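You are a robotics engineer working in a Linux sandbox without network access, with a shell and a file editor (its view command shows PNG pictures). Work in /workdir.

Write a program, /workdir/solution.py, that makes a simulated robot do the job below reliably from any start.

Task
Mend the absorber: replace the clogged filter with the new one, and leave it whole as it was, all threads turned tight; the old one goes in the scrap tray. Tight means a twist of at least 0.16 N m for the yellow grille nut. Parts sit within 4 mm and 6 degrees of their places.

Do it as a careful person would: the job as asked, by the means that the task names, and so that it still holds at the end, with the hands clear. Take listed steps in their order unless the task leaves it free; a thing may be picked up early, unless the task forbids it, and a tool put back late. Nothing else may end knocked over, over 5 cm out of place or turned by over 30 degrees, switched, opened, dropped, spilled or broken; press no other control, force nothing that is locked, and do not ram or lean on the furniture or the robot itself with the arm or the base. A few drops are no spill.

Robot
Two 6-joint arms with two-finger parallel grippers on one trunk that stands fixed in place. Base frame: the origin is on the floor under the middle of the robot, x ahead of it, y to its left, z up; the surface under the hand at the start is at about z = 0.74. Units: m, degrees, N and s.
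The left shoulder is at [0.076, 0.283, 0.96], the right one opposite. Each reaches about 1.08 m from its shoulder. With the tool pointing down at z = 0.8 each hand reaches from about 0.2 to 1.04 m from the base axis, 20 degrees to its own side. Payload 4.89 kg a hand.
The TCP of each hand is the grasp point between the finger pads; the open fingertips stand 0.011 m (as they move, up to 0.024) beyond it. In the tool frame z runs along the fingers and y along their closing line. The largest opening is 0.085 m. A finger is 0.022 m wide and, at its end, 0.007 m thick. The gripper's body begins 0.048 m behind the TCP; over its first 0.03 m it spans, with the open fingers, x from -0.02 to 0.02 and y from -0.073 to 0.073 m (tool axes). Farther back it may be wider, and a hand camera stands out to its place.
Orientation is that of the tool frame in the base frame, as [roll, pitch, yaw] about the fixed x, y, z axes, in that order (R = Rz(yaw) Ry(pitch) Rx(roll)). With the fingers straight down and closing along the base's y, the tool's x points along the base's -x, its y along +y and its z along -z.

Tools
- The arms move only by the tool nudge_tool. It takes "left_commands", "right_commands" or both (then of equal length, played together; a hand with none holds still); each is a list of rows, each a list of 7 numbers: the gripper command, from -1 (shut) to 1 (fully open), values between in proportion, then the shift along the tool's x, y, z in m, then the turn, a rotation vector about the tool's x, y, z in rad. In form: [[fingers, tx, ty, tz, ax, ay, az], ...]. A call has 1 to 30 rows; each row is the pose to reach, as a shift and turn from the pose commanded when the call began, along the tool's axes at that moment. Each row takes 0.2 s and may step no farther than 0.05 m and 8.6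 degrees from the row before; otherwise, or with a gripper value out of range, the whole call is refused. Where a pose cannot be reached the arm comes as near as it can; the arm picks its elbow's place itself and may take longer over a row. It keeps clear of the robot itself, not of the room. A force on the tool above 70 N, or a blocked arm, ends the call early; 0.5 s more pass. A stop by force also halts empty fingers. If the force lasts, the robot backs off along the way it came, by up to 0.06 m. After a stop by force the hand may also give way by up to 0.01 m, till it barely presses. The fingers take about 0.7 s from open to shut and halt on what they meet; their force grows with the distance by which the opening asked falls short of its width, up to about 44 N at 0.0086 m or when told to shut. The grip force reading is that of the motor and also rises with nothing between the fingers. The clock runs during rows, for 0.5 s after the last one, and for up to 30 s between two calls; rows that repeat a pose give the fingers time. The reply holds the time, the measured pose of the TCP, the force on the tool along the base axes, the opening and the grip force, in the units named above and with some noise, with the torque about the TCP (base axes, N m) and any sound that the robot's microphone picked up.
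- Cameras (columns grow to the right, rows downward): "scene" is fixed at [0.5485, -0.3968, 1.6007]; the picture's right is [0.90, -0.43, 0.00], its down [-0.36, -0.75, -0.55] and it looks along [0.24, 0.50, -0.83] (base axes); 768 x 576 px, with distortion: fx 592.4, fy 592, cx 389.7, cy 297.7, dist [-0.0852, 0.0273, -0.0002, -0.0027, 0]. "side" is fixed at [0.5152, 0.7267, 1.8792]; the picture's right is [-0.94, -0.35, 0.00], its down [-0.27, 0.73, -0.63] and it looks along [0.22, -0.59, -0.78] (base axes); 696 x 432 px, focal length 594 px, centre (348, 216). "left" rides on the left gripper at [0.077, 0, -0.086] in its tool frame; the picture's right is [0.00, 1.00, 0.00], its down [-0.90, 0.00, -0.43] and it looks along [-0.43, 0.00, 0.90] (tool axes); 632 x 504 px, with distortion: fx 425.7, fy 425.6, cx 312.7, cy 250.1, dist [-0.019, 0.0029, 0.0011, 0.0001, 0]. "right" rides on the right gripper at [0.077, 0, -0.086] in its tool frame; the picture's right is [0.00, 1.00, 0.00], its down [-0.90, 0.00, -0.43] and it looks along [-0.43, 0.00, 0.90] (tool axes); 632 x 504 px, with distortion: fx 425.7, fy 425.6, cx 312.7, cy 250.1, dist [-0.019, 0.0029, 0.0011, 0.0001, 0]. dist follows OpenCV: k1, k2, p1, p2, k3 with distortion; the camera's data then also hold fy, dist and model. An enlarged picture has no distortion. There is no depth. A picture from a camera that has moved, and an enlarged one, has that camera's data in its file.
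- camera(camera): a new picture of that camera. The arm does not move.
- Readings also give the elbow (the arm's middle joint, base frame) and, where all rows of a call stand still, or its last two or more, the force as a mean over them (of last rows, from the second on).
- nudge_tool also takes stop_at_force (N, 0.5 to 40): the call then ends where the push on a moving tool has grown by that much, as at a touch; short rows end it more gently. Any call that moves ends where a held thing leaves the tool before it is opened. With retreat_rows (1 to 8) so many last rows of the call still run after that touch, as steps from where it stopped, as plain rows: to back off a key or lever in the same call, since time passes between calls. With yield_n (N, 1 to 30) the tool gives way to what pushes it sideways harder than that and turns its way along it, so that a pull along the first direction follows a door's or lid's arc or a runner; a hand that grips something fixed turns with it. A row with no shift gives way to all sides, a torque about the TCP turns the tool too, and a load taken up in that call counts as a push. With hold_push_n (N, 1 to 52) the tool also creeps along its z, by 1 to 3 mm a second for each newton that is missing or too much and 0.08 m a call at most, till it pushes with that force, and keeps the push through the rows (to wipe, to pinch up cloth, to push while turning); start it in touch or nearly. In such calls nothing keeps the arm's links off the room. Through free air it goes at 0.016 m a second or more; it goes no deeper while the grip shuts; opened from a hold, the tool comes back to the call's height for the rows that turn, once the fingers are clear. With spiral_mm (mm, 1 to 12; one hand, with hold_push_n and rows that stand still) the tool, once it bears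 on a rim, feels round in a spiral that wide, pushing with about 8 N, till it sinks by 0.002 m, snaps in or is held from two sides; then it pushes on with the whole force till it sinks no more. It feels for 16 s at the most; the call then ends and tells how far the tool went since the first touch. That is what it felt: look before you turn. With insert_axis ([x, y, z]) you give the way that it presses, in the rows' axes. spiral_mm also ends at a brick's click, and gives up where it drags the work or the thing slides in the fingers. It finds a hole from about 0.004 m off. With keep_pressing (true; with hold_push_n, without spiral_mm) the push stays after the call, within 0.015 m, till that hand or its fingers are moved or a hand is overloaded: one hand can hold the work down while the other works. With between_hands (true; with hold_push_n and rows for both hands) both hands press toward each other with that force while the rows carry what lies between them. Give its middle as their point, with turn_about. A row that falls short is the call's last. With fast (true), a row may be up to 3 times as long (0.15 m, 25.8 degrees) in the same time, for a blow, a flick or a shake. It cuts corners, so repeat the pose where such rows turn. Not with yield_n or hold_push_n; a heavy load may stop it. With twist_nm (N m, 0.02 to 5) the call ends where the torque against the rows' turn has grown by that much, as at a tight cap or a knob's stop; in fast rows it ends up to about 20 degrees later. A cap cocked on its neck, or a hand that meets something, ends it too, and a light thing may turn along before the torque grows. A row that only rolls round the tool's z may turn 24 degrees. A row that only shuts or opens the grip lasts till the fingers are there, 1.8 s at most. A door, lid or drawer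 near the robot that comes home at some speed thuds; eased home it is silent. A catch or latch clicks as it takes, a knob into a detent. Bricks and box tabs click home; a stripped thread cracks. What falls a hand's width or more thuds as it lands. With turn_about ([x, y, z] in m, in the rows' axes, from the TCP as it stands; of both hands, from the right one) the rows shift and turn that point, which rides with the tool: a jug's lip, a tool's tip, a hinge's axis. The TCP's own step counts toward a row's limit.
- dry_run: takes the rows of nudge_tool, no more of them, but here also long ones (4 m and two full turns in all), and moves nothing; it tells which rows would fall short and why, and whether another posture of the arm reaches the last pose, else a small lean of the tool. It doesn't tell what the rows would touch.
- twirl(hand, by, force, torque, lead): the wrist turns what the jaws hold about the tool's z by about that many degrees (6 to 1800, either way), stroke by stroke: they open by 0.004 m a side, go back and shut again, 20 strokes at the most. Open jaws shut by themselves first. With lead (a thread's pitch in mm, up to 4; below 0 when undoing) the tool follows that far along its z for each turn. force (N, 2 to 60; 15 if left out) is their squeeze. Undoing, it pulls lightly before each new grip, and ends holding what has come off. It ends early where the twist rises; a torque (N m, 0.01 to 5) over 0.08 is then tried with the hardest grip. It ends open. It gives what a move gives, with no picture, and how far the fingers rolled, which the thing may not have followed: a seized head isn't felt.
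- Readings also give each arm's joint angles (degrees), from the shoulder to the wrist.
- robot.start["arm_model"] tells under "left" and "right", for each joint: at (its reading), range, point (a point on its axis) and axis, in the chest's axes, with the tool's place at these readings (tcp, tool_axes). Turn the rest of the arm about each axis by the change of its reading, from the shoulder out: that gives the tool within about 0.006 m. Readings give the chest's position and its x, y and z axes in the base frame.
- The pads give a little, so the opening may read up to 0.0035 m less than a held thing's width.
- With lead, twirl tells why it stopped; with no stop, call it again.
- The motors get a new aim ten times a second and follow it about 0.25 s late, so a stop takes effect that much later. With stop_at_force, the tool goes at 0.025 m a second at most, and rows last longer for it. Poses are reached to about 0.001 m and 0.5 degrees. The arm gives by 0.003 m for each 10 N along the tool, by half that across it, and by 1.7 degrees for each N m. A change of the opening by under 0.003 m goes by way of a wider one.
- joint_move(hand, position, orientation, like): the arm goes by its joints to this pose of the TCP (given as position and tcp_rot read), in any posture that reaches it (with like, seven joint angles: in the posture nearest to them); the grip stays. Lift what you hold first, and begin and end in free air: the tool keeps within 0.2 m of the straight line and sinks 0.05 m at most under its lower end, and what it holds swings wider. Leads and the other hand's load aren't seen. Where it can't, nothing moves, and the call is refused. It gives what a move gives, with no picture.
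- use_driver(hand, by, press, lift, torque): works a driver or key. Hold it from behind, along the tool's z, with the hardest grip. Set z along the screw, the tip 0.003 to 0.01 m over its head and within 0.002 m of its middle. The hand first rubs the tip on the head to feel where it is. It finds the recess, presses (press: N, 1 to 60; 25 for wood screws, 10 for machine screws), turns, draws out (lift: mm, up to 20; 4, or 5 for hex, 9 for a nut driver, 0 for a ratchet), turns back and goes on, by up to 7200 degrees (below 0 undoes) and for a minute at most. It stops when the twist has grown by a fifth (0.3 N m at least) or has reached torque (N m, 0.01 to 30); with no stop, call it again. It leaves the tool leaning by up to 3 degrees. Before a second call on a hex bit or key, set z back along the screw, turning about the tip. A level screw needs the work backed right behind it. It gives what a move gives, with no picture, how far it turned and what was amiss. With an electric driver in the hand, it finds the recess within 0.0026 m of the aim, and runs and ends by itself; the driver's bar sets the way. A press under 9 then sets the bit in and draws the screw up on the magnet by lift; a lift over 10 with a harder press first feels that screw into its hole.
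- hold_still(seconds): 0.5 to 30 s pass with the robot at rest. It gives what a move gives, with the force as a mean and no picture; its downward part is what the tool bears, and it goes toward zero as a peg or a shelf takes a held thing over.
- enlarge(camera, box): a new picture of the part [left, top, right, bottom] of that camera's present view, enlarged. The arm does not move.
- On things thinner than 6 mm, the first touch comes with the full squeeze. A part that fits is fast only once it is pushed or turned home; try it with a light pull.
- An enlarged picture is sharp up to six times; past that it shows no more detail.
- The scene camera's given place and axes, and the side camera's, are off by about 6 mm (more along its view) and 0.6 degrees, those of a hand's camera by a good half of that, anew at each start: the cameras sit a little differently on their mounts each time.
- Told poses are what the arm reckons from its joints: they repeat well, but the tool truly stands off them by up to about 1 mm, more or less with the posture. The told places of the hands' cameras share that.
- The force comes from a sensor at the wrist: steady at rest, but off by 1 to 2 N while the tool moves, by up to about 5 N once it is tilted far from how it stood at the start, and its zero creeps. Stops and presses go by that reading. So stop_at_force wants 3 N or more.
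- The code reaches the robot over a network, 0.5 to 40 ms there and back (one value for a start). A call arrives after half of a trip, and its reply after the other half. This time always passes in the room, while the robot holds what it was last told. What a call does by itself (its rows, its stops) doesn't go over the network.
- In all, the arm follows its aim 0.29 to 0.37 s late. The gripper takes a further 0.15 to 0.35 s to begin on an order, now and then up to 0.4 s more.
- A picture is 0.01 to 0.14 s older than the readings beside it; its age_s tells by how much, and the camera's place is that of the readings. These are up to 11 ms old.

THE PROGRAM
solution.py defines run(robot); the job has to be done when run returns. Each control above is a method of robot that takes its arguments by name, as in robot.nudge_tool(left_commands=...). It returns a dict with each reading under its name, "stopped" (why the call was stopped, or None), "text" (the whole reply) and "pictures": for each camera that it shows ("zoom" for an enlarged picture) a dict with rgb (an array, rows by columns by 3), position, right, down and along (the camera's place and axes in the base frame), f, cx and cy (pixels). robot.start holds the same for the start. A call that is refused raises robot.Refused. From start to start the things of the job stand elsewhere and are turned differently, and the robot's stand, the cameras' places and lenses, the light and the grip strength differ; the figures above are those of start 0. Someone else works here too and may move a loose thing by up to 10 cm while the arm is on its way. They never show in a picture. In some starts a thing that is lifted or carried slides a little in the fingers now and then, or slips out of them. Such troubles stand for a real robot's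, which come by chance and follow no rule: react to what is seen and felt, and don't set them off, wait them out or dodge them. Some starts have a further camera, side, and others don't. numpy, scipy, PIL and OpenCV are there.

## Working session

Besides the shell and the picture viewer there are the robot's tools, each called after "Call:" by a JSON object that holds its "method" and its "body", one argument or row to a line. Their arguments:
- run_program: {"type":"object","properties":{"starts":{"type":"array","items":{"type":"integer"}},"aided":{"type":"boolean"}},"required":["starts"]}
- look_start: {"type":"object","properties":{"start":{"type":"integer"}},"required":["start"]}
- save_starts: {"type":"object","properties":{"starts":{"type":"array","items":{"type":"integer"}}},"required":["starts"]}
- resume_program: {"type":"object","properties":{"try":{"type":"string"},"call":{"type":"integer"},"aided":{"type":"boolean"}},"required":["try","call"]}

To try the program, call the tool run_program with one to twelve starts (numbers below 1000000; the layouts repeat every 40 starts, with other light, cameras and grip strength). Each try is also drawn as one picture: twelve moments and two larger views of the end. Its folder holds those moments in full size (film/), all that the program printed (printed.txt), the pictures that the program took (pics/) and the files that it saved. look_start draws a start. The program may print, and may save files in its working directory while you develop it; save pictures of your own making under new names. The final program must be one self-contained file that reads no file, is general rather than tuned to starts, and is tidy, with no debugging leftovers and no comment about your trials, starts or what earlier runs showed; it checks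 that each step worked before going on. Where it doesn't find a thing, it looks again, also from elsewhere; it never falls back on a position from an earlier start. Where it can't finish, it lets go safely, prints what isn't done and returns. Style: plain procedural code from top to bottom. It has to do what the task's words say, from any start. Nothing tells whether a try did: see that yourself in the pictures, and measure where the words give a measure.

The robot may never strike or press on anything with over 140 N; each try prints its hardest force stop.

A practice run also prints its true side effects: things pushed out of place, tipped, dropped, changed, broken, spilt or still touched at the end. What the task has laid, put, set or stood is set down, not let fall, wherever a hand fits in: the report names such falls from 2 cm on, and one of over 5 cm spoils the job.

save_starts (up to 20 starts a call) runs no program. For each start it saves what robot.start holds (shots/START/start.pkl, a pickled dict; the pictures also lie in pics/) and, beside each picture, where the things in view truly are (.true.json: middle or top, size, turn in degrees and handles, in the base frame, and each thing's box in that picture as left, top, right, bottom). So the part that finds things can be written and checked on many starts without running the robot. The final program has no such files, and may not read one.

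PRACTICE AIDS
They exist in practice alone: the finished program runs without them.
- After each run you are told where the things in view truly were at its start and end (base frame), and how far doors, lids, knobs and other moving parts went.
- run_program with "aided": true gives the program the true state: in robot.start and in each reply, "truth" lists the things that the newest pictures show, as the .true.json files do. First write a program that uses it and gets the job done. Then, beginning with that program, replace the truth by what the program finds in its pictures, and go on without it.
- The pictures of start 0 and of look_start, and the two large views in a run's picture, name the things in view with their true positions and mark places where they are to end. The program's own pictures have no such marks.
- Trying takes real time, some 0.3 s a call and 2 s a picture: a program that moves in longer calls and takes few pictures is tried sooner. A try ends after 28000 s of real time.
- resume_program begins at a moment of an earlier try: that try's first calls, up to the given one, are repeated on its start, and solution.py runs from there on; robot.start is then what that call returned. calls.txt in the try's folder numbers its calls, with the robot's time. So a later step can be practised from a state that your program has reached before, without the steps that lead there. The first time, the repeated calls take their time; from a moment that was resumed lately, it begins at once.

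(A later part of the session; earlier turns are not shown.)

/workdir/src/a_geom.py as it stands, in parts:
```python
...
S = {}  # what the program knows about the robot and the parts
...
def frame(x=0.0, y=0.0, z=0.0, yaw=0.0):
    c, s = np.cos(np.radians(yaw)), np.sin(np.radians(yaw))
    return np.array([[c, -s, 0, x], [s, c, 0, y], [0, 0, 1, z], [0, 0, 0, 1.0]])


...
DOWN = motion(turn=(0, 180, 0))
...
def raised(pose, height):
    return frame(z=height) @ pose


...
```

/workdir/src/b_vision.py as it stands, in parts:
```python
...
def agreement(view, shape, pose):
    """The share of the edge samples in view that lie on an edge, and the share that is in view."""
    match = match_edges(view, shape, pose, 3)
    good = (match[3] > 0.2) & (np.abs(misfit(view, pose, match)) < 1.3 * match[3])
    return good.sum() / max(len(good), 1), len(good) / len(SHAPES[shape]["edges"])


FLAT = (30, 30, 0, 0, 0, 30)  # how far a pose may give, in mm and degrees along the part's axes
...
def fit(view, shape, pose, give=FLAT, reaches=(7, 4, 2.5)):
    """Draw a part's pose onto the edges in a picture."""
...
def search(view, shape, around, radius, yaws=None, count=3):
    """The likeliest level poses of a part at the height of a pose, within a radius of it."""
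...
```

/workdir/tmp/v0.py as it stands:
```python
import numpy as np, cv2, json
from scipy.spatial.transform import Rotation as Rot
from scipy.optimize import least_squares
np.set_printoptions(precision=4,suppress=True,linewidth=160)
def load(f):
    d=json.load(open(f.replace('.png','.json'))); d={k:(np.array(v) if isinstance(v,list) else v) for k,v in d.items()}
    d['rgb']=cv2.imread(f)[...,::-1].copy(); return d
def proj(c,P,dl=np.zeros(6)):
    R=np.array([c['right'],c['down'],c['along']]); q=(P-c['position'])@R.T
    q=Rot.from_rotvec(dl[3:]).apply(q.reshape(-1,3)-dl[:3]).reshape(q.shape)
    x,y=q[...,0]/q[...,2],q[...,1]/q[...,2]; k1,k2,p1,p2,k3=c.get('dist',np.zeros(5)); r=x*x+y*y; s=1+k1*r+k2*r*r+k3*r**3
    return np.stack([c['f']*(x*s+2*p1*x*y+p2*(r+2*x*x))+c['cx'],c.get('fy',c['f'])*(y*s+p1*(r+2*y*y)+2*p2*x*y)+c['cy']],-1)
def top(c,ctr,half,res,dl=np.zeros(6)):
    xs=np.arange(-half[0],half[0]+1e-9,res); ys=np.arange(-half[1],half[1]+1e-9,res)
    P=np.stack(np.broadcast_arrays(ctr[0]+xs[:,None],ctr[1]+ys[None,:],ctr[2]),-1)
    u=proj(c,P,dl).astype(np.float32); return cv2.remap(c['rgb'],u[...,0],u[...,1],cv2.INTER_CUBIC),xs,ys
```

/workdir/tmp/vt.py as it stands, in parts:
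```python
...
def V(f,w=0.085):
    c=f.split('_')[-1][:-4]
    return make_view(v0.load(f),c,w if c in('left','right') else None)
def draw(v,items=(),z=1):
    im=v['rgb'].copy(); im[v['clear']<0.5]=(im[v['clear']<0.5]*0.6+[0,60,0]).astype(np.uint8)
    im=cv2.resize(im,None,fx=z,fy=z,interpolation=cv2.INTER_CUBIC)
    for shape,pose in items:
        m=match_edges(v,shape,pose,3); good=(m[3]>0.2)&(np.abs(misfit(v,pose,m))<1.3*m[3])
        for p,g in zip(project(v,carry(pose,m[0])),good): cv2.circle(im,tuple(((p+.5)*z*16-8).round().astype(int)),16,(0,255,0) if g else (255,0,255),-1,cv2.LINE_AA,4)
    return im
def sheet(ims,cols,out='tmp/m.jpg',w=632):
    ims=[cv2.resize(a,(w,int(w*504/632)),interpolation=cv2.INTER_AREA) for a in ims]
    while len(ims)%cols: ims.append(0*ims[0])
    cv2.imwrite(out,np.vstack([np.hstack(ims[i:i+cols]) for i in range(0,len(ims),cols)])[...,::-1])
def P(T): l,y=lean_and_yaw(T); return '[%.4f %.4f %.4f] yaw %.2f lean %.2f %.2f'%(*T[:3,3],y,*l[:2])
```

View /workdir/tmp/m.jpg

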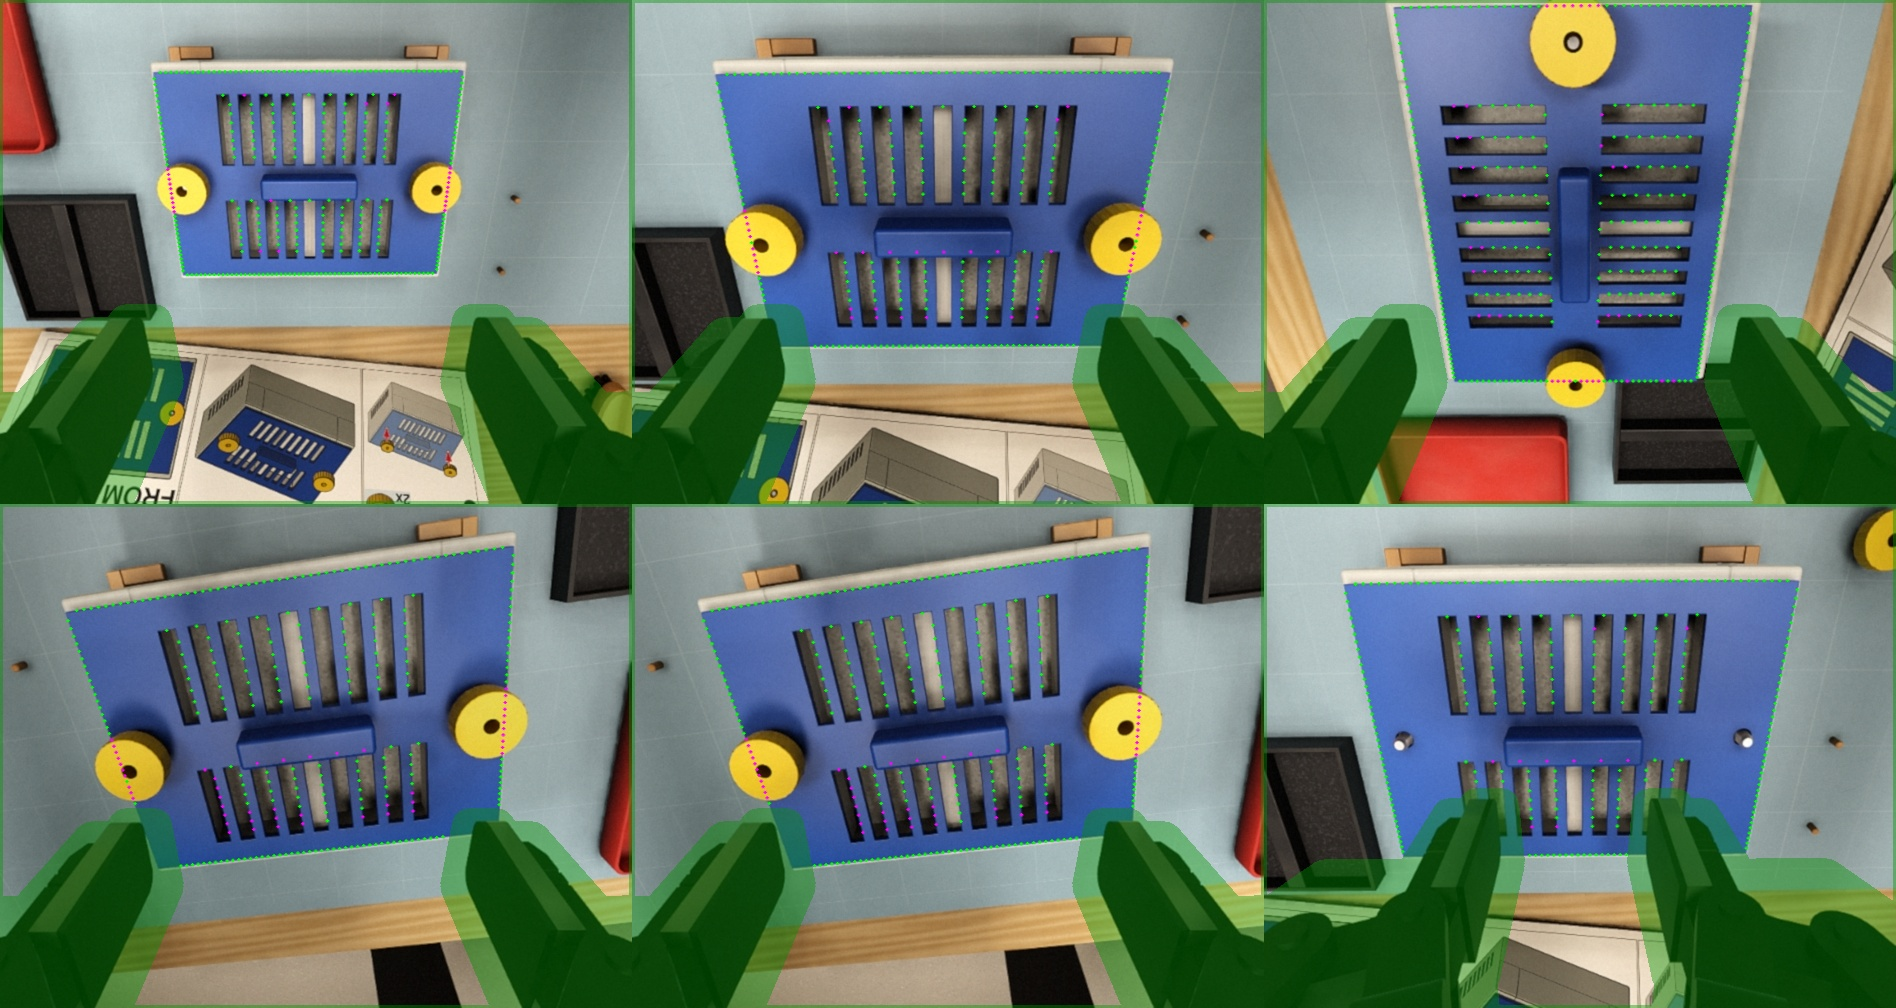

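```bash
cd /workdir; ls; ls src tmp runs | head -100; cat src/a_geom.py
```

```text
pics
runs
shots
solution.py
src
start0
tmp
runs:
003_start4
004_start0
005_start0
006_start0
007_start0
008_start0
009_start0
010_start0
011_start0
012_start0
013_start0
014_start0

src:
a_geom.py
b_vision.py

tmp:
arm.py
dl0.npy
geo.py
lib0.py
m.jpg
m2.jpg
mont.py
reach.py
scenes0.jpg
scenes1.jpg
short.py
summ.py
summ2.py
t1.py
v0.py
vt.py
"""Replace the clogged filter of the fume absorber and put the absorber together again.

Poses are 4 x 4 matrices in the base frame. Every part has its origin in the middle of its top
face, z up; a filter's bar runs along its x, the grille's handle along its y. Parts are found by
fitting their edges to the hand cameras' pictures, and every grip, landing and thread is felt.
"""
import cv2
import numpy as np
from scipy.optimize import least_squares
from scipy.spatial.transform import Rotation

inv = np.linalg.inv

# Sizes in m. Heights count from the top of the housing.
MAT = -0.075
TRAY_FLOOR = MAT + 0.004
POCKET_FLOOR = -0.037
STUD_TOP = 0.0125
STUD_SPAN = 0.073
PLATE = 0.004
FILTER_HEIGHT = 0.018
NUT_HEIGHT = 0.016
PITCH = 0.001
HOUSING_ABOVE_TABLE = 0.087
TABLE = 0.74

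TIGHT = 0.29  # N m, well above the 0.16 that is asked and below what the fingers can hold

S = {}  # what the program knows about the robot and the parts


class Trouble(Exception):
    """A step did not work out; the message says what was seen or felt."""


# ---------------------------------------------------------------- poses

def frame(x=0.0, y=0.0, z=0.0, yaw=0.0):
    c, s = np.cos(np.radians(yaw)), np.sin(np.radians(yaw))
    return np.array([[c, -s, 0, x], [s, c, 0, y], [0, 0, 1, z], [0, 0, 0, 1.0]])


def motion(shift=(0, 0, 0), turn=(0, 0, 0)):
    """A shift and a turn (rotation vector, degrees) as a matrix."""
    pose = frame(*shift)
    pose[:3, :3] = Rotation.from_rotvec(np.array(turn, float), degrees=True).as_matrix()
    return pose


DOWN = motion(turn=(0, 180, 0))


def carry(pose, points):
    return np.asarray(points) @ pose[:3, :3].T + pose[:3, 3]


def raised(pose, height):
    return frame(z=height) @ pose


def turned(pose, turn, pivot):
    """The pose turned about a point by a rotation vector in base axes."""
    return motion(pivot, turn) @ frame(*-np.asarray(pivot)) @ pose


def wrap(angle, period=360.0):
    return (angle + period / 2) % period - period / 2


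def lean_and_yaw(pose):
    """Split an orientation into a yaw and, after it, a lean about a level axis (degrees)."""
    up = pose[:3, 2]
    axis = np.cross([0, 0, 1], up)
    sine = np.linalg.norm(axis)
    lean = axis / max(sine, 1e-9) * np.degrees(np.arctan2(sine, up[2]))
    flat = motion(turn=-lean) @ pose
    return lean, np.degrees(np.arctan2(flat[1, 0], flat[0, 0]))


def yaw_of(pose):
    return lean_and_yaw(pose)[1]


def tilt_of(pose):
    return np.degrees(np.arccos(np.clip(pose[2, 2], -1, 1)))


def gap(a, b):
    """The level distance between two poses."""
    return np.linalg.norm(a[:2, 3] - b[:2, 3])
```

```bash
cd /workdir; cat src/b_vision.py; cat tmp/vt.py; cat tmp/reach.py
```

```text
# ---------------------------------------------------------------- what the parts look like

def rim(x, y, half_x, half_y, sign, wall, hole=False, step=0.003):
    """Samples along a rectangular edge, one row each: point, the way its wall faces, sign, wall.

    sign is 1 where the solid side is the higher one in the part's colour channel. Where the camera
    sees the wall, the edge is taken at that depth under the top, or left out if wall is nan.
    """
    rows = []
    for nx, ny, out, half in ((1, 0, half_x, half_y), (-1, 0, half_x, half_y),
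                              (0, 1, half_y, half_x), (0, -1, half_y, half_x)):
        count = max(1, round(2 * half / step) - 1)
        for t in (np.arange(count) - (count - 1) / 2) * step:
            way = -1 if hole else 1
            rows.append([x + nx * out + abs(ny) * t, y + ny * out + abs(nx) * t, 0,
                         way * nx, way * ny, 0, sign, wall])
    return np.array(rows)


def ring(radius, z, wall, count, hole=False):
    """Samples along a round edge, in the form that rim gives."""
    angle = np.arange(count) * 2 * np.pi / count
    out = np.stack([np.cos(angle), np.sin(angle), 0 * angle], 1)
    return np.hstack([radius * out + [0, 0, z], -out if hole else out, np.tile([1, wall], (count, 1))])


def filter_edges(sign, wall):
    cells = [rim(0, y, 0.052, 0.023, 1, 0, hole=True) for y in (-0.029, 0.029)]
    return np.vstack([rim(0, 0, 0.055, 0.055, sign, wall, step=0.002)] + cells)


def grille_edges():
    slots = [rim(x, 0.012 * k, 0.02, 0.0035, 1, np.nan, hole=True, step=0.005)
             for x in (-0.031, 0.031) for k in range(-4, 5)]
    return np.vstack([rim(0, 0, 0.063, 0.085, 1, PLATE)] + slots)


SHAPES = {
    "nut": dict(channel="yellow", period=0, height=NUT_HEIGHT, half=(0.014, 0.014),
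                edges=np.vstack([ring(0.0139, 0, 0.01, 60), ring(0.003, 0, 0, 20, hole=True)])),
    "grille": dict(channel="blue", period=180, height=PLATE, half=(0.063, 0.085), edges=grille_edges()),
    "dust filter": dict(channel="light", period=180, height=FILTER_HEIGHT, half=(0.055, 0.055),
                        edges=filter_edges(1, 0)),
    "clogged filter": dict(channel="light", period=180, height=FILTER_HEIGHT, half=(0.055, 0.055),
                           edges=filter_edges(-1, FILTER_HEIGHT)),
    "new filter": dict(channel="light", period=180, height=FILTER_HEIGHT, half=(0.055, 0.055),
                       edges=filter_edges(-1, FILTER_HEIGHT)),
    "tray": dict(channel="red", period=180, height=0.022, half=(0.075, 0.08),
                 edges=rim(0, 0, 0.075, 0.08, 1, 0.02)),
    "housing": dict(channel="light", period=180, height=-MAT, half=(0.082, 0.102),
                    edges=rim(0, 0, 0.0595, 0.0595, 1, 0, hole=True, step=0.002)),
}


def channel(view, name):
    """A picture of one quality, scaled so that the edges of the parts are steps of 0.1 to 1."""
    if name not in view:
        r, g, b = np.moveaxis(cv2.GaussianBlur(view["rgb"].astype(np.float32), (0, 0), 0.8), 2, 0)
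        total = r + g + b + 60
        view["light"] = 0.7 * np.log(total - 20)
        view["blue"] = 3 * (b - r) / total
        view["yellow"] = 3 * (np.minimum(r, g) - b) / total
        view["red"] = 2 * (r - g) / total
    return view[name]


# ---------------------------------------------------------------- cameras

def eye_of(picture):
    eye = frame(*picture["position"])
    eye[:3, :3] = Rotation.from_matrix(np.array([picture[k] for k in ("right", "down", "along")]).T).as_matrix()
    return eye


def true_eye(view):
    return view["eye"] @ S["mount"].get(view["camera"], np.eye(4))


def project(view, points):
    local = carry(inv(true_eye(view)), points)
    depth = np.maximum(local[..., 2], 1e-3)
    x, y = np.clip(local[..., 0] / depth, -1.5, 1.5), np.clip(local[..., 1] / depth, -1.5, 1.5)
    k1, k2, p1, p2, k3 = view.get("dist", np.zeros(5))
    r2 = x * x + y * y
    scale = 1 + r2 * (k1 + r2 * (k2 + r2 * k3))
    u = x * scale + 2 * p1 * x * y + p2 * (r2 + 2 * x * x)
    v = y * scale + 2 * p2 * x * y + p1 * (r2 + 2 * y * y)
    return np.stack([view["f"] * u + view["cx"], view.get("fy", view["f"]) * v + view["cy"]], -1)


def sample(image, pixels, border=cv2.BORDER_REPLICATE):
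    pixels = pixels.astype(np.float32)
    return cv2.remap(image, pixels[..., 0], pixels[..., 1], cv2.INTER_LINEAR, borderMode=border)


def fingertip(opening):
    """How far the fingertips stand beyond the TCP at this opening."""
    return np.interp(opening, [0, 0.015, 0.03, 0.043, 0.06, 0.085], [0.0232, 0.0231, 0.0226, 0.0214, 0.0185, 0.011])


def hide(view, corners, margin=3):
    """Mark what lies behind a convex body as hidden."""
    outline = cv2.convexHull(project(view, corners).round().astype(np.int32))
    cv2.fillConvexPoly(view["clear"], outline, 0)
    cv2.polylines(view["clear"], [outline], True, 0, 2 * margin)


def make_view(picture, camera, opening=None):
    """A picture with its camera's pose and a mask of the pixels that the fingers leave clear."""
    view = dict(picture, camera=camera, eye=eye_of(picture))
    view["clear"] = np.pad(np.ones(np.array(picture["rgb"].shape[:2]) - 6, np.float32), 3)
    if opening is not None:
        view["tool"] = view["eye"] @ inv(S["eye in tool"][camera])
        half, tip = opening / 2, fingertip(opening)
        links = [(0.011, [(half, tip), (half + 0.008, tip), (half, tip - 0.04), (half + 0.008, tip - 0.04)]),
                 (0.012, [(half + 0.004, tip - 0.007), (half + 0.014, tip - 0.007),
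                          (half + 0.002, tip - 0.06), (half + 0.018, tip - 0.06)]),
                 (0.016, [(half + 0.002, tip - 0.036), (half + 0.032, tip - 0.036),
                          (0.002 + half / 3, -0.065), (0.07, -0.05)])]
        for side in (-1, 1):
            for width, outline in links:
                corners = [(x, side * y, z) for x in (-width, width) for y, z in outline]
                hide(view, carry(view["tool"], corners), 3 if camera in S["mount"] else 16)
    return view


# ---------------------------------------------------------------- fitting edges

def visible_edges(view, shape, pose):
    """The edge samples in view: their points on the part, their pixels and their falling normals."""
    edges = SHAPES[shape]["edges"]
    facing = ((carry(inv(pose), true_eye(view)[:3, 3]) - edges[:, :3]) * edges[:, 3:6]).sum(1) > 0
    points = edges[:, :3] - np.where(facing, edges[:, 7], 0)[:, None] * [0, 0, 1]
    used = ~np.isnan(points[:, 2])
    points, edges = points[used], edges[used]
    pixels = project(view, carry(pose, points))
    along = project(view, carry(pose, points + 1e-4 * np.cross(edges[:, 3:6], [0, 0, 1]))) - pixels
    normals = np.stack([along[:, 1], -along[:, 0]], 1) * edges[:, 6:7]
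    normals /= np.linalg.norm(normals, axis=1, keepdims=True) + 1e-12
    seen = sample(view["clear"], pixels[None], cv2.BORDER_CONSTANT)[0] > 0.99
    return points[seen], pixels[seen], normals[seen]


def match_edges(view, shape, pose, reach):
    """Seek each edge sample within so many pixels: points, pixels found, normals, weights."""
    points, pixels, normals = visible_edges(view, shape, pose)
    if len(points) == 0:
        return points, pixels, normals, np.zeros(0)
    steps = np.arange(-reach - 1.0, reach + 1.01, 0.5)
    line = pixels[:, None] + steps[None, :, None] * normals[:, None]
    image = channel(view, SHAPES[shape]["channel"])
    profile = np.mean([sample(image, line + k * normals[:, None, ::-1] * [1, -1]) for k in (-2, 0, 2)], 0)
    fall = (profile[:, :-2] - profile[:, 2:]) * (sample(view["clear"], line[:, 1:-1]) > 0.99)
    steps = steps[1:-1]
    peaks = (fall[:, 1:-1] >= fall[:, :-2]) & (fall[:, 1:-1] > fall[:, 2:])
    merit = peaks * fall[:, 1:-1] / (1 + (steps[1:-1] / reach) ** 2)
    rows, best = np.arange(len(points)), merit.argmax(1) + 1
    before, top, after = fall[rows, best - 1], fall[rows, best], fall[rows, best + 1]
    offset = steps[best] + 0.5 * np.clip(0.5 * (before - after) / np.minimum(before - 2 * top + after, -1e-9), -1, 1)
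    weights = np.clip((top - 0.008) / 0.025, 0, 1) * (merit.max(1) > 0)
    return points, pixels + offset[:, None] * normals, normals, weights


def misfit(view, pose, match):
    points, found, normals, weights = match
    return ((project(view, carry(pose, points)) - found) * normals).sum(1) * weights


def agreement(view, shape, pose):
    """The share of the edge samples in view that lie on an edge, and the share that is in view."""
    match = match_edges(view, shape, pose, 3)
    good = (match[3] > 0.2) & (np.abs(misfit(view, pose, match)) < 1.3 * match[3])
    return good.sum() / max(len(good), 1), len(good) / len(SHAPES[shape]["edges"])


FLAT = (30, 30, 0, 0, 0, 30)  # how far a pose may give, in mm and degrees along the part's axes
LOOSE = (30, 30, 10, 10, 10, 30)


def nudged(pose, change):
    return pose @ motion(change[:3] * 1e-3, change[3:])


def fit(view, shape, pose, give=FLAT, reaches=(7, 4, 2.5)):
    """Draw a part's pose onto the edges in a picture."""
    give = np.array(give, float)
    change = np.zeros(6)
    for reach in reaches:
        match = match_edges(view, shape, nudged(pose, change * give), reach)
        change = least_squares(lambda c: np.concatenate([misfit(view, nudged(pose, c * give), match), c]),
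                               change, loss="cauchy", f_scale=reach / 4, x_scale=0.03, max_nfev=25).x
    return nudged(pose, change * give)


def search(view, shape, around, radius, yaws=None, count=3):
    """The likeliest level poses of a part at the height of a pose, within a radius of it."""
    cell = 0.001 if shape == "nut" else 0.0015
    size = int(np.hypot(*SHAPES[shape]["half"]) / cell) + 2
    ticks = np.arange(-int(radius / cell) - size, int(radius / cell) + size + 1) * cell
    plane = np.stack(np.broadcast_arrays(ticks[:, None], ticks[None, :], 0.0), -1) + around[:3, 3]
    pixels = project(view, plane)
    image = cv2.GaussianBlur(sample(channel(view, SHAPES[shape]["channel"]), pixels), (0, 0), 0.8)
    clear = cv2.erode(sample(view["clear"], pixels, cv2.BORDER_CONSTANT), np.ones((3, 3))) > 0.99
    slopes = np.array(np.gradient(image))
    slopes *= clear / (np.hypot(*slopes) + 0.04)
    edges = SHAPES[shape]["edges"]
    if yaws is None:
        yaws = np.arange(0, max(SHAPES[shape]["period"], 1), 2.0)
    best, best_yaw = np.full(image.shape, -np.inf, np.float32), np.zeros(image.shape)
    for yaw in yaws:
        turn = frame(yaw=yaw)
        rows, columns = (carry(turn, edges[:, :3])[:, :2] / cell).round().astype(int).T + size
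        score = 0
        for slope, fall in zip(slopes, (carry(turn, edges[:, 3:6])[:, :2] * edges[:, 6:7]).T):
            kernel = np.zeros((2 * size + 1,) * 2, np.float32)
            np.add.at(kernel, (rows, columns), -fall)
            score = score + cv2.filter2D(slope, -1, kernel, borderType=cv2.BORDER_CONSTANT)
        best_yaw[score > best] = yaw
        best = np.maximum(best, score)
    best[np.hypot(ticks[:, None], ticks[None, :]) > radius] = -np.inf
    poses = []
    while len(poses) < count and best.max() > 0:
        row, column = np.unravel_index(best.argmax(), best.shape)
        poses.append(frame(*plane[row, column], best_yaw[row, column]))
        best[max(row - 4, 0):row + 5, max(column - 4, 0):column + 5] = -np.inf
    return poses

import sys,json,time,glob; sys.path.insert(0,'tmp')
import v0
exec(open('src/a_geom.py').read()); exec(open('src/b_vision.py').read())
np.set_printoptions(precision=4,suppress=True,linewidth=170)
import pickle
st=pickle.load(open('shots/0/start.pkl','rb'))
S['mount']={}
def tool(r,h):
    T=frame(*r[h+'_position']); T[:3,:3]=Rotation.from_euler('xyz',r[h+'_tcp_rot'],degrees=True).as_matrix(); return T
S['eye in tool']={h:inv(tool(st,h))@eye_of(st['pictures'][h]) for h in('left','right')}
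def V(f,w=0.085):
    c=f.split('_')[-1][:-4]
    return make_view(v0.load(f),c,w if c in('left','right') else None)
def draw(v,items=(),z=1):
    im=v['rgb'].copy(); im[v['clear']<0.5]=(im[v['clear']<0.5]*0.6+[0,60,0]).astype(np.uint8)
    im=cv2.resize(im,None,fx=z,fy=z,interpolation=cv2.INTER_CUBIC)
    for shape,pose in items:
        m=match_edges(v,shape,pose,3); good=(m[3]>0.2)&(np.abs(misfit(v,pose,m))<1.3*m[3])
        for p,g in zip(project(v,carry(pose,m[0])),good): cv2.circle(im,tuple(((p+.5)*z*16-8).round().astype(int)),16,(0,255,0) if g else (255,0,255),-1,cv2.LINE_AA,4)
    return im
def sheet(ims,cols,out='tmp/m.jpg',w=632):
    ims=[cv2.resize(a,(w,int(w*504/632)),interpolation=cv2.INTER_AREA) for a in ims]
    while len(ims)%cols: ims.append(0*ims[0])
    cv2.imwrite(out,np.vstack([np.hstack(ims[i:i+cols]) for i in range(0,len(ims),cols)])[...,::-1])
def P(T): l,y=lean_and_yaw(T); return '[%.4f %.4f %.4f] yaw %.2f lean %.2f %.2f'%(*T[:3,3],y,*l[:2])
import json,pickle,glob,numpy as np
from scipy.spatial.transform import Rotation as Rot
def stretch(h,p,z):
    b=np.array([0.06,0.42 if h=='left' else -0.42,0.96]); off=-0.134 if h=='left' else 0.134
    W=p-0.242*z-b
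    phi=np.arctan2(W[1],W[0])-np.arcsin(off/np.hypot(W[0],W[1]))
    n=np.array([-np.sin(phi),np.cos(phi),0])
    a5=np.cross(z,n); a5/=np.linalg.norm(a5)
    W4=W-0.1*a5; W4-=n*(W4@n)
    return np.linalg.norm(W4)
def elbow(d):
    c=(d*d-0.425**2-0.392**2)/(2*0.425*0.392)
    return np.degrees(np.arccos(min(c,1)))
D=np.array([0,0,-1.])
if __name__=='__main__':
  seen=set()
  for i in range(40):
    th={}
    for f in glob.glob(f'shots/{i}/pics/*.true.json'):
        for t in json.load(open(f))['things']:
            if 'centre' in t: th[t['name']]=t
    g=np.array(th['blue grille']['centre']); n=np.array(th['new filter']['centre'])
    def m(p): return '%4.0f/%4.0f'%tuple(1000*(0.817-stretch(h,np.array(p),D)) for h in('left','right'))
    print(i,g[:2],'nutL',m(g+[0,.073,0.025]),'nutR',m(g+[0,-.073,0.025]),'mid',m(g+[0,0,0.03]),'new',m(n),th['new filter']['yaw'],'tray',m(g+[-.082,-.27,-0.03]))
```

```bash
cd /workdir; cat tmp/lib0.py
```

```text
import numpy as np, cv2, pickle, time
from scipy.spatial.transform import Rotation as Rot
np.set_printoptions(precision=4,suppress=True,linewidth=160)
S={}
LOG=open('log.txt','w')
def log(*a): print(*a,file=LOG,flush=True)
N=[0]
def note(r):
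    for k,v in r.items():
        if k.startswith(('left','right','time')): S[k]=v
    if 'truth' in r: S['truth']=r['truth']
    return r
def pose(h):
    return np.array(S[h+'_position']), Rot.from_euler('xyz', S[h+'_tcp_rot'], degrees=True)
R0=Rot.from_euler('y',180,degrees=True)
def down(yaw=0,lean=(0,0)):
    return Rot.from_rotvec([lean[0],lean[1],0],degrees=True)*Rot.from_euler('z',yaw,degrees=True)*R0
def split(R):
    z=R.apply([0,0,1]); ax=np.cross([0,0,-1],z); s=np.linalg.norm(ax)
    v=ax/max(s,1e-9)*np.arctan2(s,-z[2])
    return np.degrees((Rot.from_rotvec(-v)*R*R0.inv()).as_rotvec()[2]),np.degrees(v[:2])
G={'left':1,'right':1}
def show(h,tag,r=None):
    y,l=split(pose(h)[1])
    log(tag,'t',S['time_s'],'p',S[h+'_position'],'yaw %.1f'%y,l.round(1),'F',S[h+'_ft_force'],'T',S[h+'_torque'],'w',S[h+'_grip_width'],'g',S[h+'_grasp_force'],'el',S[h+'_joint angles'][3],'q6',S[h+'_joint angles'][6], '' if r is None or not r['stopped'] else ('STOP'))
    if r is not None:
        for l in r['text'].split('\n'):
            if not l.startswith(('left_','right_','chest','time_s')) and 'joints allow' not in l: log('    |',l[:150])
            elif l.startswith(h+'_mean'): log('    |',l[:150])
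def move(robot,h,p=None,yaw=None,lean=(0,0),g=None,step=0.04,hold=0,**kw):
    p0,Ra=pose(h); y0,l0=split(Ra)
    p=p0 if p is None else np.array(p,float); yaw=y0 if yaw is None else yaw; lean=np.array(lean,float)
    if g is not None: G[h]=g
    n=max(1,int(np.ceil(np.linalg.norm(p-p0)/step)),int(np.ceil(np.hypot(yaw-y0,np.linalg.norm(lean-l0))/8)))
    rows=[[G[h],*Ra.inv().apply((p-p0)*k/n),*(Ra.inv()*down(y0+(yaw-y0)*k/n,l0+(lean-l0)*k/n)).as_rotvec()] for k in range(1,n+1)]
    rows+= [rows[-1]]*hold
    r=note(robot.nudge_tool(**{h+'_commands':[[float(x) for x in w] for w in rows]},**kw))
    show(h,'move->%s'%p,r)
    return r
def grip(robot,h,g):
    G[h]=g
    r=note(robot.nudge_tool(**{h+'_commands':[[g,0,0,0,0,0,0]]*3}))
    show(h,'grip %s'%g,r); return r
def cam(robot,c):
    r=note(robot.camera(camera=c)); return r['pictures'][c]
def truth(*names):
    t=S['truth']
    log('truth',[(x['name'],x.get('centre'),x.get('yaw'),x.get('tilt')) for x in t if 'centre' in x and (not names or any(n in x['name'] for n in names))])
def twirl(robot,h,**kw):
    r=note(robot.twirl(hand=h,**kw)); show(h,'twirl %s'%kw,r); return r
def rows(robot,h,rw,tag='rows',**kw):
    r=note(robot.nudge_tool(**{h+'_commands':[[float(x) for x in w] for w in rw]},**kw)); show(h,tag,r); G[h]=rw[-1][0]; return r
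def roll(robot,h,deg,**kw):
    n=int(np.ceil(abs(deg)/23))
    return rows(robot,h,[[G[h],0,0,0,0,0,np.radians(deg*k/n)] for k in range(1,n+1)],'roll %g'%deg,**kw)
def W(w): return 2*w/0.085-1
```

View /workdir/start0/pics/000_scene.png

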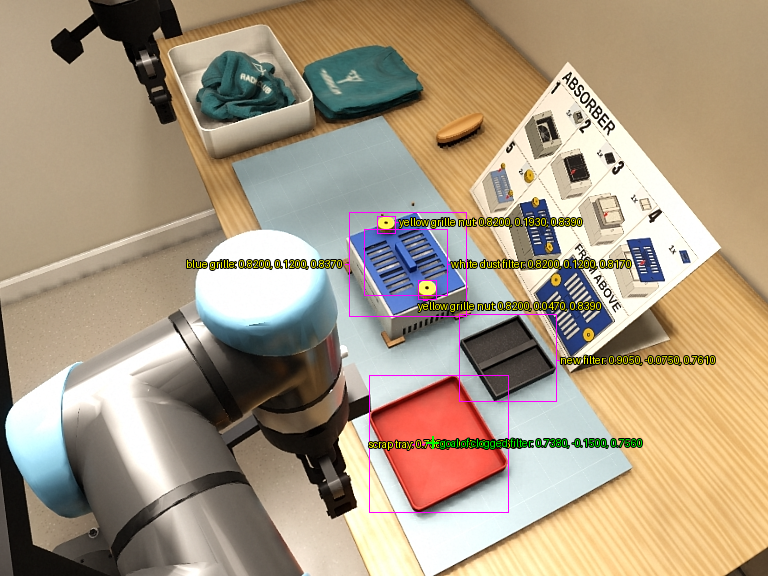

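```bash
cd /workdir; cat tmp/t1.py; cat tmp/v0.py; cat tmp/mont.py; for r in 005 006 009 010; do ls runs/${r}_start0/pics | grep png | tr '\n' ' '; echo; done; python3 -c "
import json
d=json.load(open('shots/0/pics/000_scene.true.json')) if 0 else None
"; ls shots/0/pics; nproc
```

```text
exec(open('tmp/vt.py').read())
ims=[]
for f in ['runs/004_start0/pics/%03d_left.png'%i for i in (2,4,7,9,11)]+['runs/009_start0/pics/125_left.png']:
    v=V(f,0.085 if '125' not in f else 0.0428); t=time.time()
    p=search(v,'grille',frame(0.8,0.1,0.831),0.1)[0]; t=time.time()-t
    q=fit(v,'grille',p,LOOSE,(10,6,4,2.5)); print(P(p),'->',P(q),np.round(agreement(v,'grille',q),2),round(t,2)); ims.append(draw(v,[('grille',q)]))
    print('    in cam',P(inv(v['tool']@DOWN)@q), 'tool',P(v['tool']@DOWN))
sheet(ims,3)
import numpy as np, cv2, json
from scipy.spatial.transform import Rotation as Rot
from scipy.optimize import least_squares
np.set_printoptions(precision=4,suppress=True,linewidth=160)
def load(f):
    d=json.load(open(f.replace('.png','.json'))); d={k:(np.array(v) if isinstance(v,list) else v) for k,v in d.items()}
    d['rgb']=cv2.imread(f)[...,::-1].copy(); return d
def proj(c,P,dl=np.zeros(6)):
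    R=np.array([c['right'],c['down'],c['along']]); q=(P-c['position'])@R.T
    q=Rot.from_rotvec(dl[3:]).apply(q.reshape(-1,3)-dl[:3]).reshape(q.shape)
    x,y=q[...,0]/q[...,2],q[...,1]/q[...,2]; k1,k2,p1,p2,k3=c.get('dist',np.zeros(5)); r=x*x+y*y; s=1+k1*r+k2*r*r+k3*r**3
    return np.stack([c['f']*(x*s+2*p1*x*y+p2*(r+2*x*x))+c['cx'],c.get('fy',c['f'])*(y*s+p1*(r+2*y*y)+2*p2*x*y)+c['cy']],-1)
def top(c,ctr,half,res,dl=np.zeros(6)):
    xs=np.arange(-half[0],half[0]+1e-9,res); ys=np.arange(-half[1],half[1]+1e-9,res)
    P=np.stack(np.broadcast_arrays(ctr[0]+xs[:,None],ctr[1]+ys[None,:],ctr[2]),-1)
    u=proj(c,P,dl).astype(np.float32); return cv2.remap(c['rgb'],u[...,0],u[...,1],cv2.INTER_CUBIC),xs,ys
import sys,cv2,numpy as np
out=sys.argv[1]; cols=int(sys.argv[2]); w=int(sys.argv[3]); fs=sys.argv[4:]
ims=[]
for f in fs:
    a=cv2.imread(f); s=w/a.shape[1]
    a=cv2.resize(a,None,fx=s,fy=s,interpolation=cv2.INTER_AREA if s<1 else cv2.INTER_CUBIC)
    cv2.putText(a,'/'.join(f.split('/')[-3:]).replace('/pics','')[-34:],(4,14),0,0.45,(255,0,255),1)
    ims.append(a)
h=max(a.shape[0] for a in ims)
ims=[np.pad(a,((0,h-a.shape[0]),(0,max(0,w-a.shape[1])),(0,0)))[:,:w] for a in ims]
while len(ims)%cols: ims.append(np.zeros_like(ims[0]))
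cv2.imwrite(out,np.vstack([np.hstack(ims[i:i+cols]) for i in range(0,len(ims),cols)]))
000_left.png 000_right.png 000_scene.png 000_side.png 002_left.png 005_left.png 011_left.png 013_left.png 018_left.png 021_left.png 024_left.png 025_scene.png 
027_left.png 030_left.png 032_left.png 034_left.png 035_zoom.png 036_zoom.png 038_left.png 
115_left.png 123_left.png 125_left.png 127_left.png 129_left.png 131_left.png 134_left.png 136_left.png 138_left.png 143_left.png 145_left.png 147_left.png 150_left.png 152_left.png 154_left.png 156_left.png 159_left.png 161_left.png 163_left.png 165_left.png 166_scene.png 
168_scene.png 174_left.png 177_left.png 179_left.png 184_left.png 187_left.png 189_left.png 191_left.png 193_left.png 197_left.png 199_left.png 201_left.png 205_right.png 207_right.png 210_right.png 212_right.png 215_right.png 220_right.png 222_scene.png 223_side.png 
000_left.json
000_left.png
000_left.true.json
000_right.json
000_right.png
000_right.true.json
000_scene.json
000_scene.png
000_scene.true.json
000_side.json
000_side.png
000_side.true.json
2
```

```bash
cd /workdir; cat > tmp/t2.py <<'EOF'
exec(open('tmp/vt.py').read())
ims=[]
S['mount']={'left':np.eye(4),'right':np.eye(4)}
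T=[('009',123,'left',0.0428,'nut',(0.74,0.28,0.768),0.03),
('009',145,'left',0.0428,'dust filter',(0.82,0.12,0.826),0.03),
('010',174,'left',0.0428,'dust filter',(0.695,0.42,0.770),0.03),
('010',177,'left',0.0428,'clogged filter',(0.82,0.12,0.808),0.03),
('010',197,'left',0.0428,'tray',(0.738,-0.15,0.774),0.05),
('010',199,'left',0.0428,'housing',(0.82,0.12,0.827),0.03),
('010',205,'right',0.085,'new filter',(0.905,-0.075,0.770),0.05),
('010',207,'right',0.0428,'new filter',(0.905,-0.075,0.770),0.05),
('010',189,'left',0.012,'clogged filter',None,0.02),
]
for r,n,c,w,s,p,rad in T:
    v=V('runs/%s_start0/pics/%03d_%s.png'%(r,n,c),w); t=time.time()
    around=frame(*p) if p else raised(v['tool']@DOWN,-0.0135)
    ps=search(v,s,around,rad); t=time.time()-t
    qs=[fit(v,s,p,FLAT,(7,4,2.5)) for p in ps]
    for q in qs: print(s,n,P(q),np.round(agreement(v,s,q),2),round(t,2))
    ims.append(draw(v,[(s,qs[0])]))
sheet(ims,3)
EOF
python3 tmp/t2.py
```

```text
nut 123 [0.7380 0.2811 0.7680] yaw 0.06 lean 0.00 0.00 [0.72 1.  ] 0.02
nut 123 [0.7379 0.2813 0.7680] yaw -0.05 lean 0.00 0.00 [0.72 1.  ] 0.02
nut 123 [0.7284 0.2747 0.7680] yaw -0.10 lean 0.00 0.00 [0.21 1.  ] 0.02
dust filter 145 [0.8142 0.1192 0.8260] yaw 0.32 lean 0.00 0.00 [0.39 0.89] 0.24
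dust filter 145 [0.8071 0.1191 0.8260] yaw 0.38 lean 0.00 0.00 [0.33 0.92] 0.24
dust filter 145 [0.8256 0.1192 0.8260] yaw 0.17 lean 0.00 0.00 [0.29 0.84] 0.24
dust filter 174 [0.6892 0.4196 0.7700] yaw 0.19 lean 0.00 0.00 [0.42 0.9 ] 0.23
dust filter 174 [0.6796 0.4196 0.7700] yaw 0.14 lean 0.00 0.00 [0.26 0.93] 0.23
dust filter 174 [0.6987 0.4196 0.7700] yaw -0.01 lean 0.00 0.00 [0.24 0.86] 0.23
clogged filter 177 [0.8147 0.1307 0.8080] yaw 0.14 lean 0.00 0.00 [0.58 0.94] 0.23
clogged filter 177 [0.8149 0.1067 0.8080] yaw 0.26 lean 0.00 0.00 [0.6  0.95] 0.23
clogged filter 177 [0.7940 0.1307 0.8080] yaw -0.04 lean 0.00 0.00 [0.38 1.  ] 0.23
tray 197 [0.7331 -0.1490 0.7740] yaw 0.23 lean 0.00 0.00 [0.81 0.85] 0.43
tray 197 [0.7225 -0.1490 0.7740] yaw 0.26 lean 0.00 0.00 [0.6  0.86] 0.43
tray 197 [0.7331 -0.1580 0.7740] yaw 0.25 lean 0.00 0.00 [0.45 0.83] 0.43
housing 199 [0.8166 0.1193 0.8270] yaw 0.28 lean 0.00 0.00 [0.85 0.83] 0.44
housing 199 [0.7946 0.1195 0.8270] yaw 0.87 lean 0.00 0.00 [0.49 0.93] 0.44
housing 199 [0.8042 0.1193 0.8270] yaw 0.21 lean 0.00 0.00 [0.59 0.88] 0.44
new filter 205 [0.9013 -0.0732 0.7700] yaw 0.31 lean 0.00 0.00 [0.68 1.  ] 0.28
new filter 205 [0.9279 -0.0730 0.7700] yaw 0.32 lean 0.00 0.00 [0.48 1.  ] 0.28
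new filter 205 [0.8922 -0.0732 0.7700] yaw 0.26 lean 0.00 0.00 [0.49 1.  ] 0.28
new filter 207 [0.9042 -0.0744 0.7700] yaw -0.27 lean 0.00 0.00 [0.33 0.76] 0.28
new filter 207 [0.8952 -0.0743 0.7700] yaw 0.22 lean 0.00 0.00 [0.34 0.79] 0.28
new filter 207 [0.9208 -0.0745 0.7700] yaw -0.27 lean 0.00 0.00 [0.35 0.71] 0.28
clogged filter 189 [0.8044 0.1215 0.8669] yaw 0.27 lean 0.00 0.00 [0.34 0.62] 0.22
clogged filter 189 [0.8164 0.1204 0.8669] yaw -0.86 lean 0.00 0.00 [0.3  0.56] 0.22
clogged filter 189 [0.8272 0.1188 0.8669] yaw 0.85 lean 0.00 0.00 [0.31 0.55] 0.22
```

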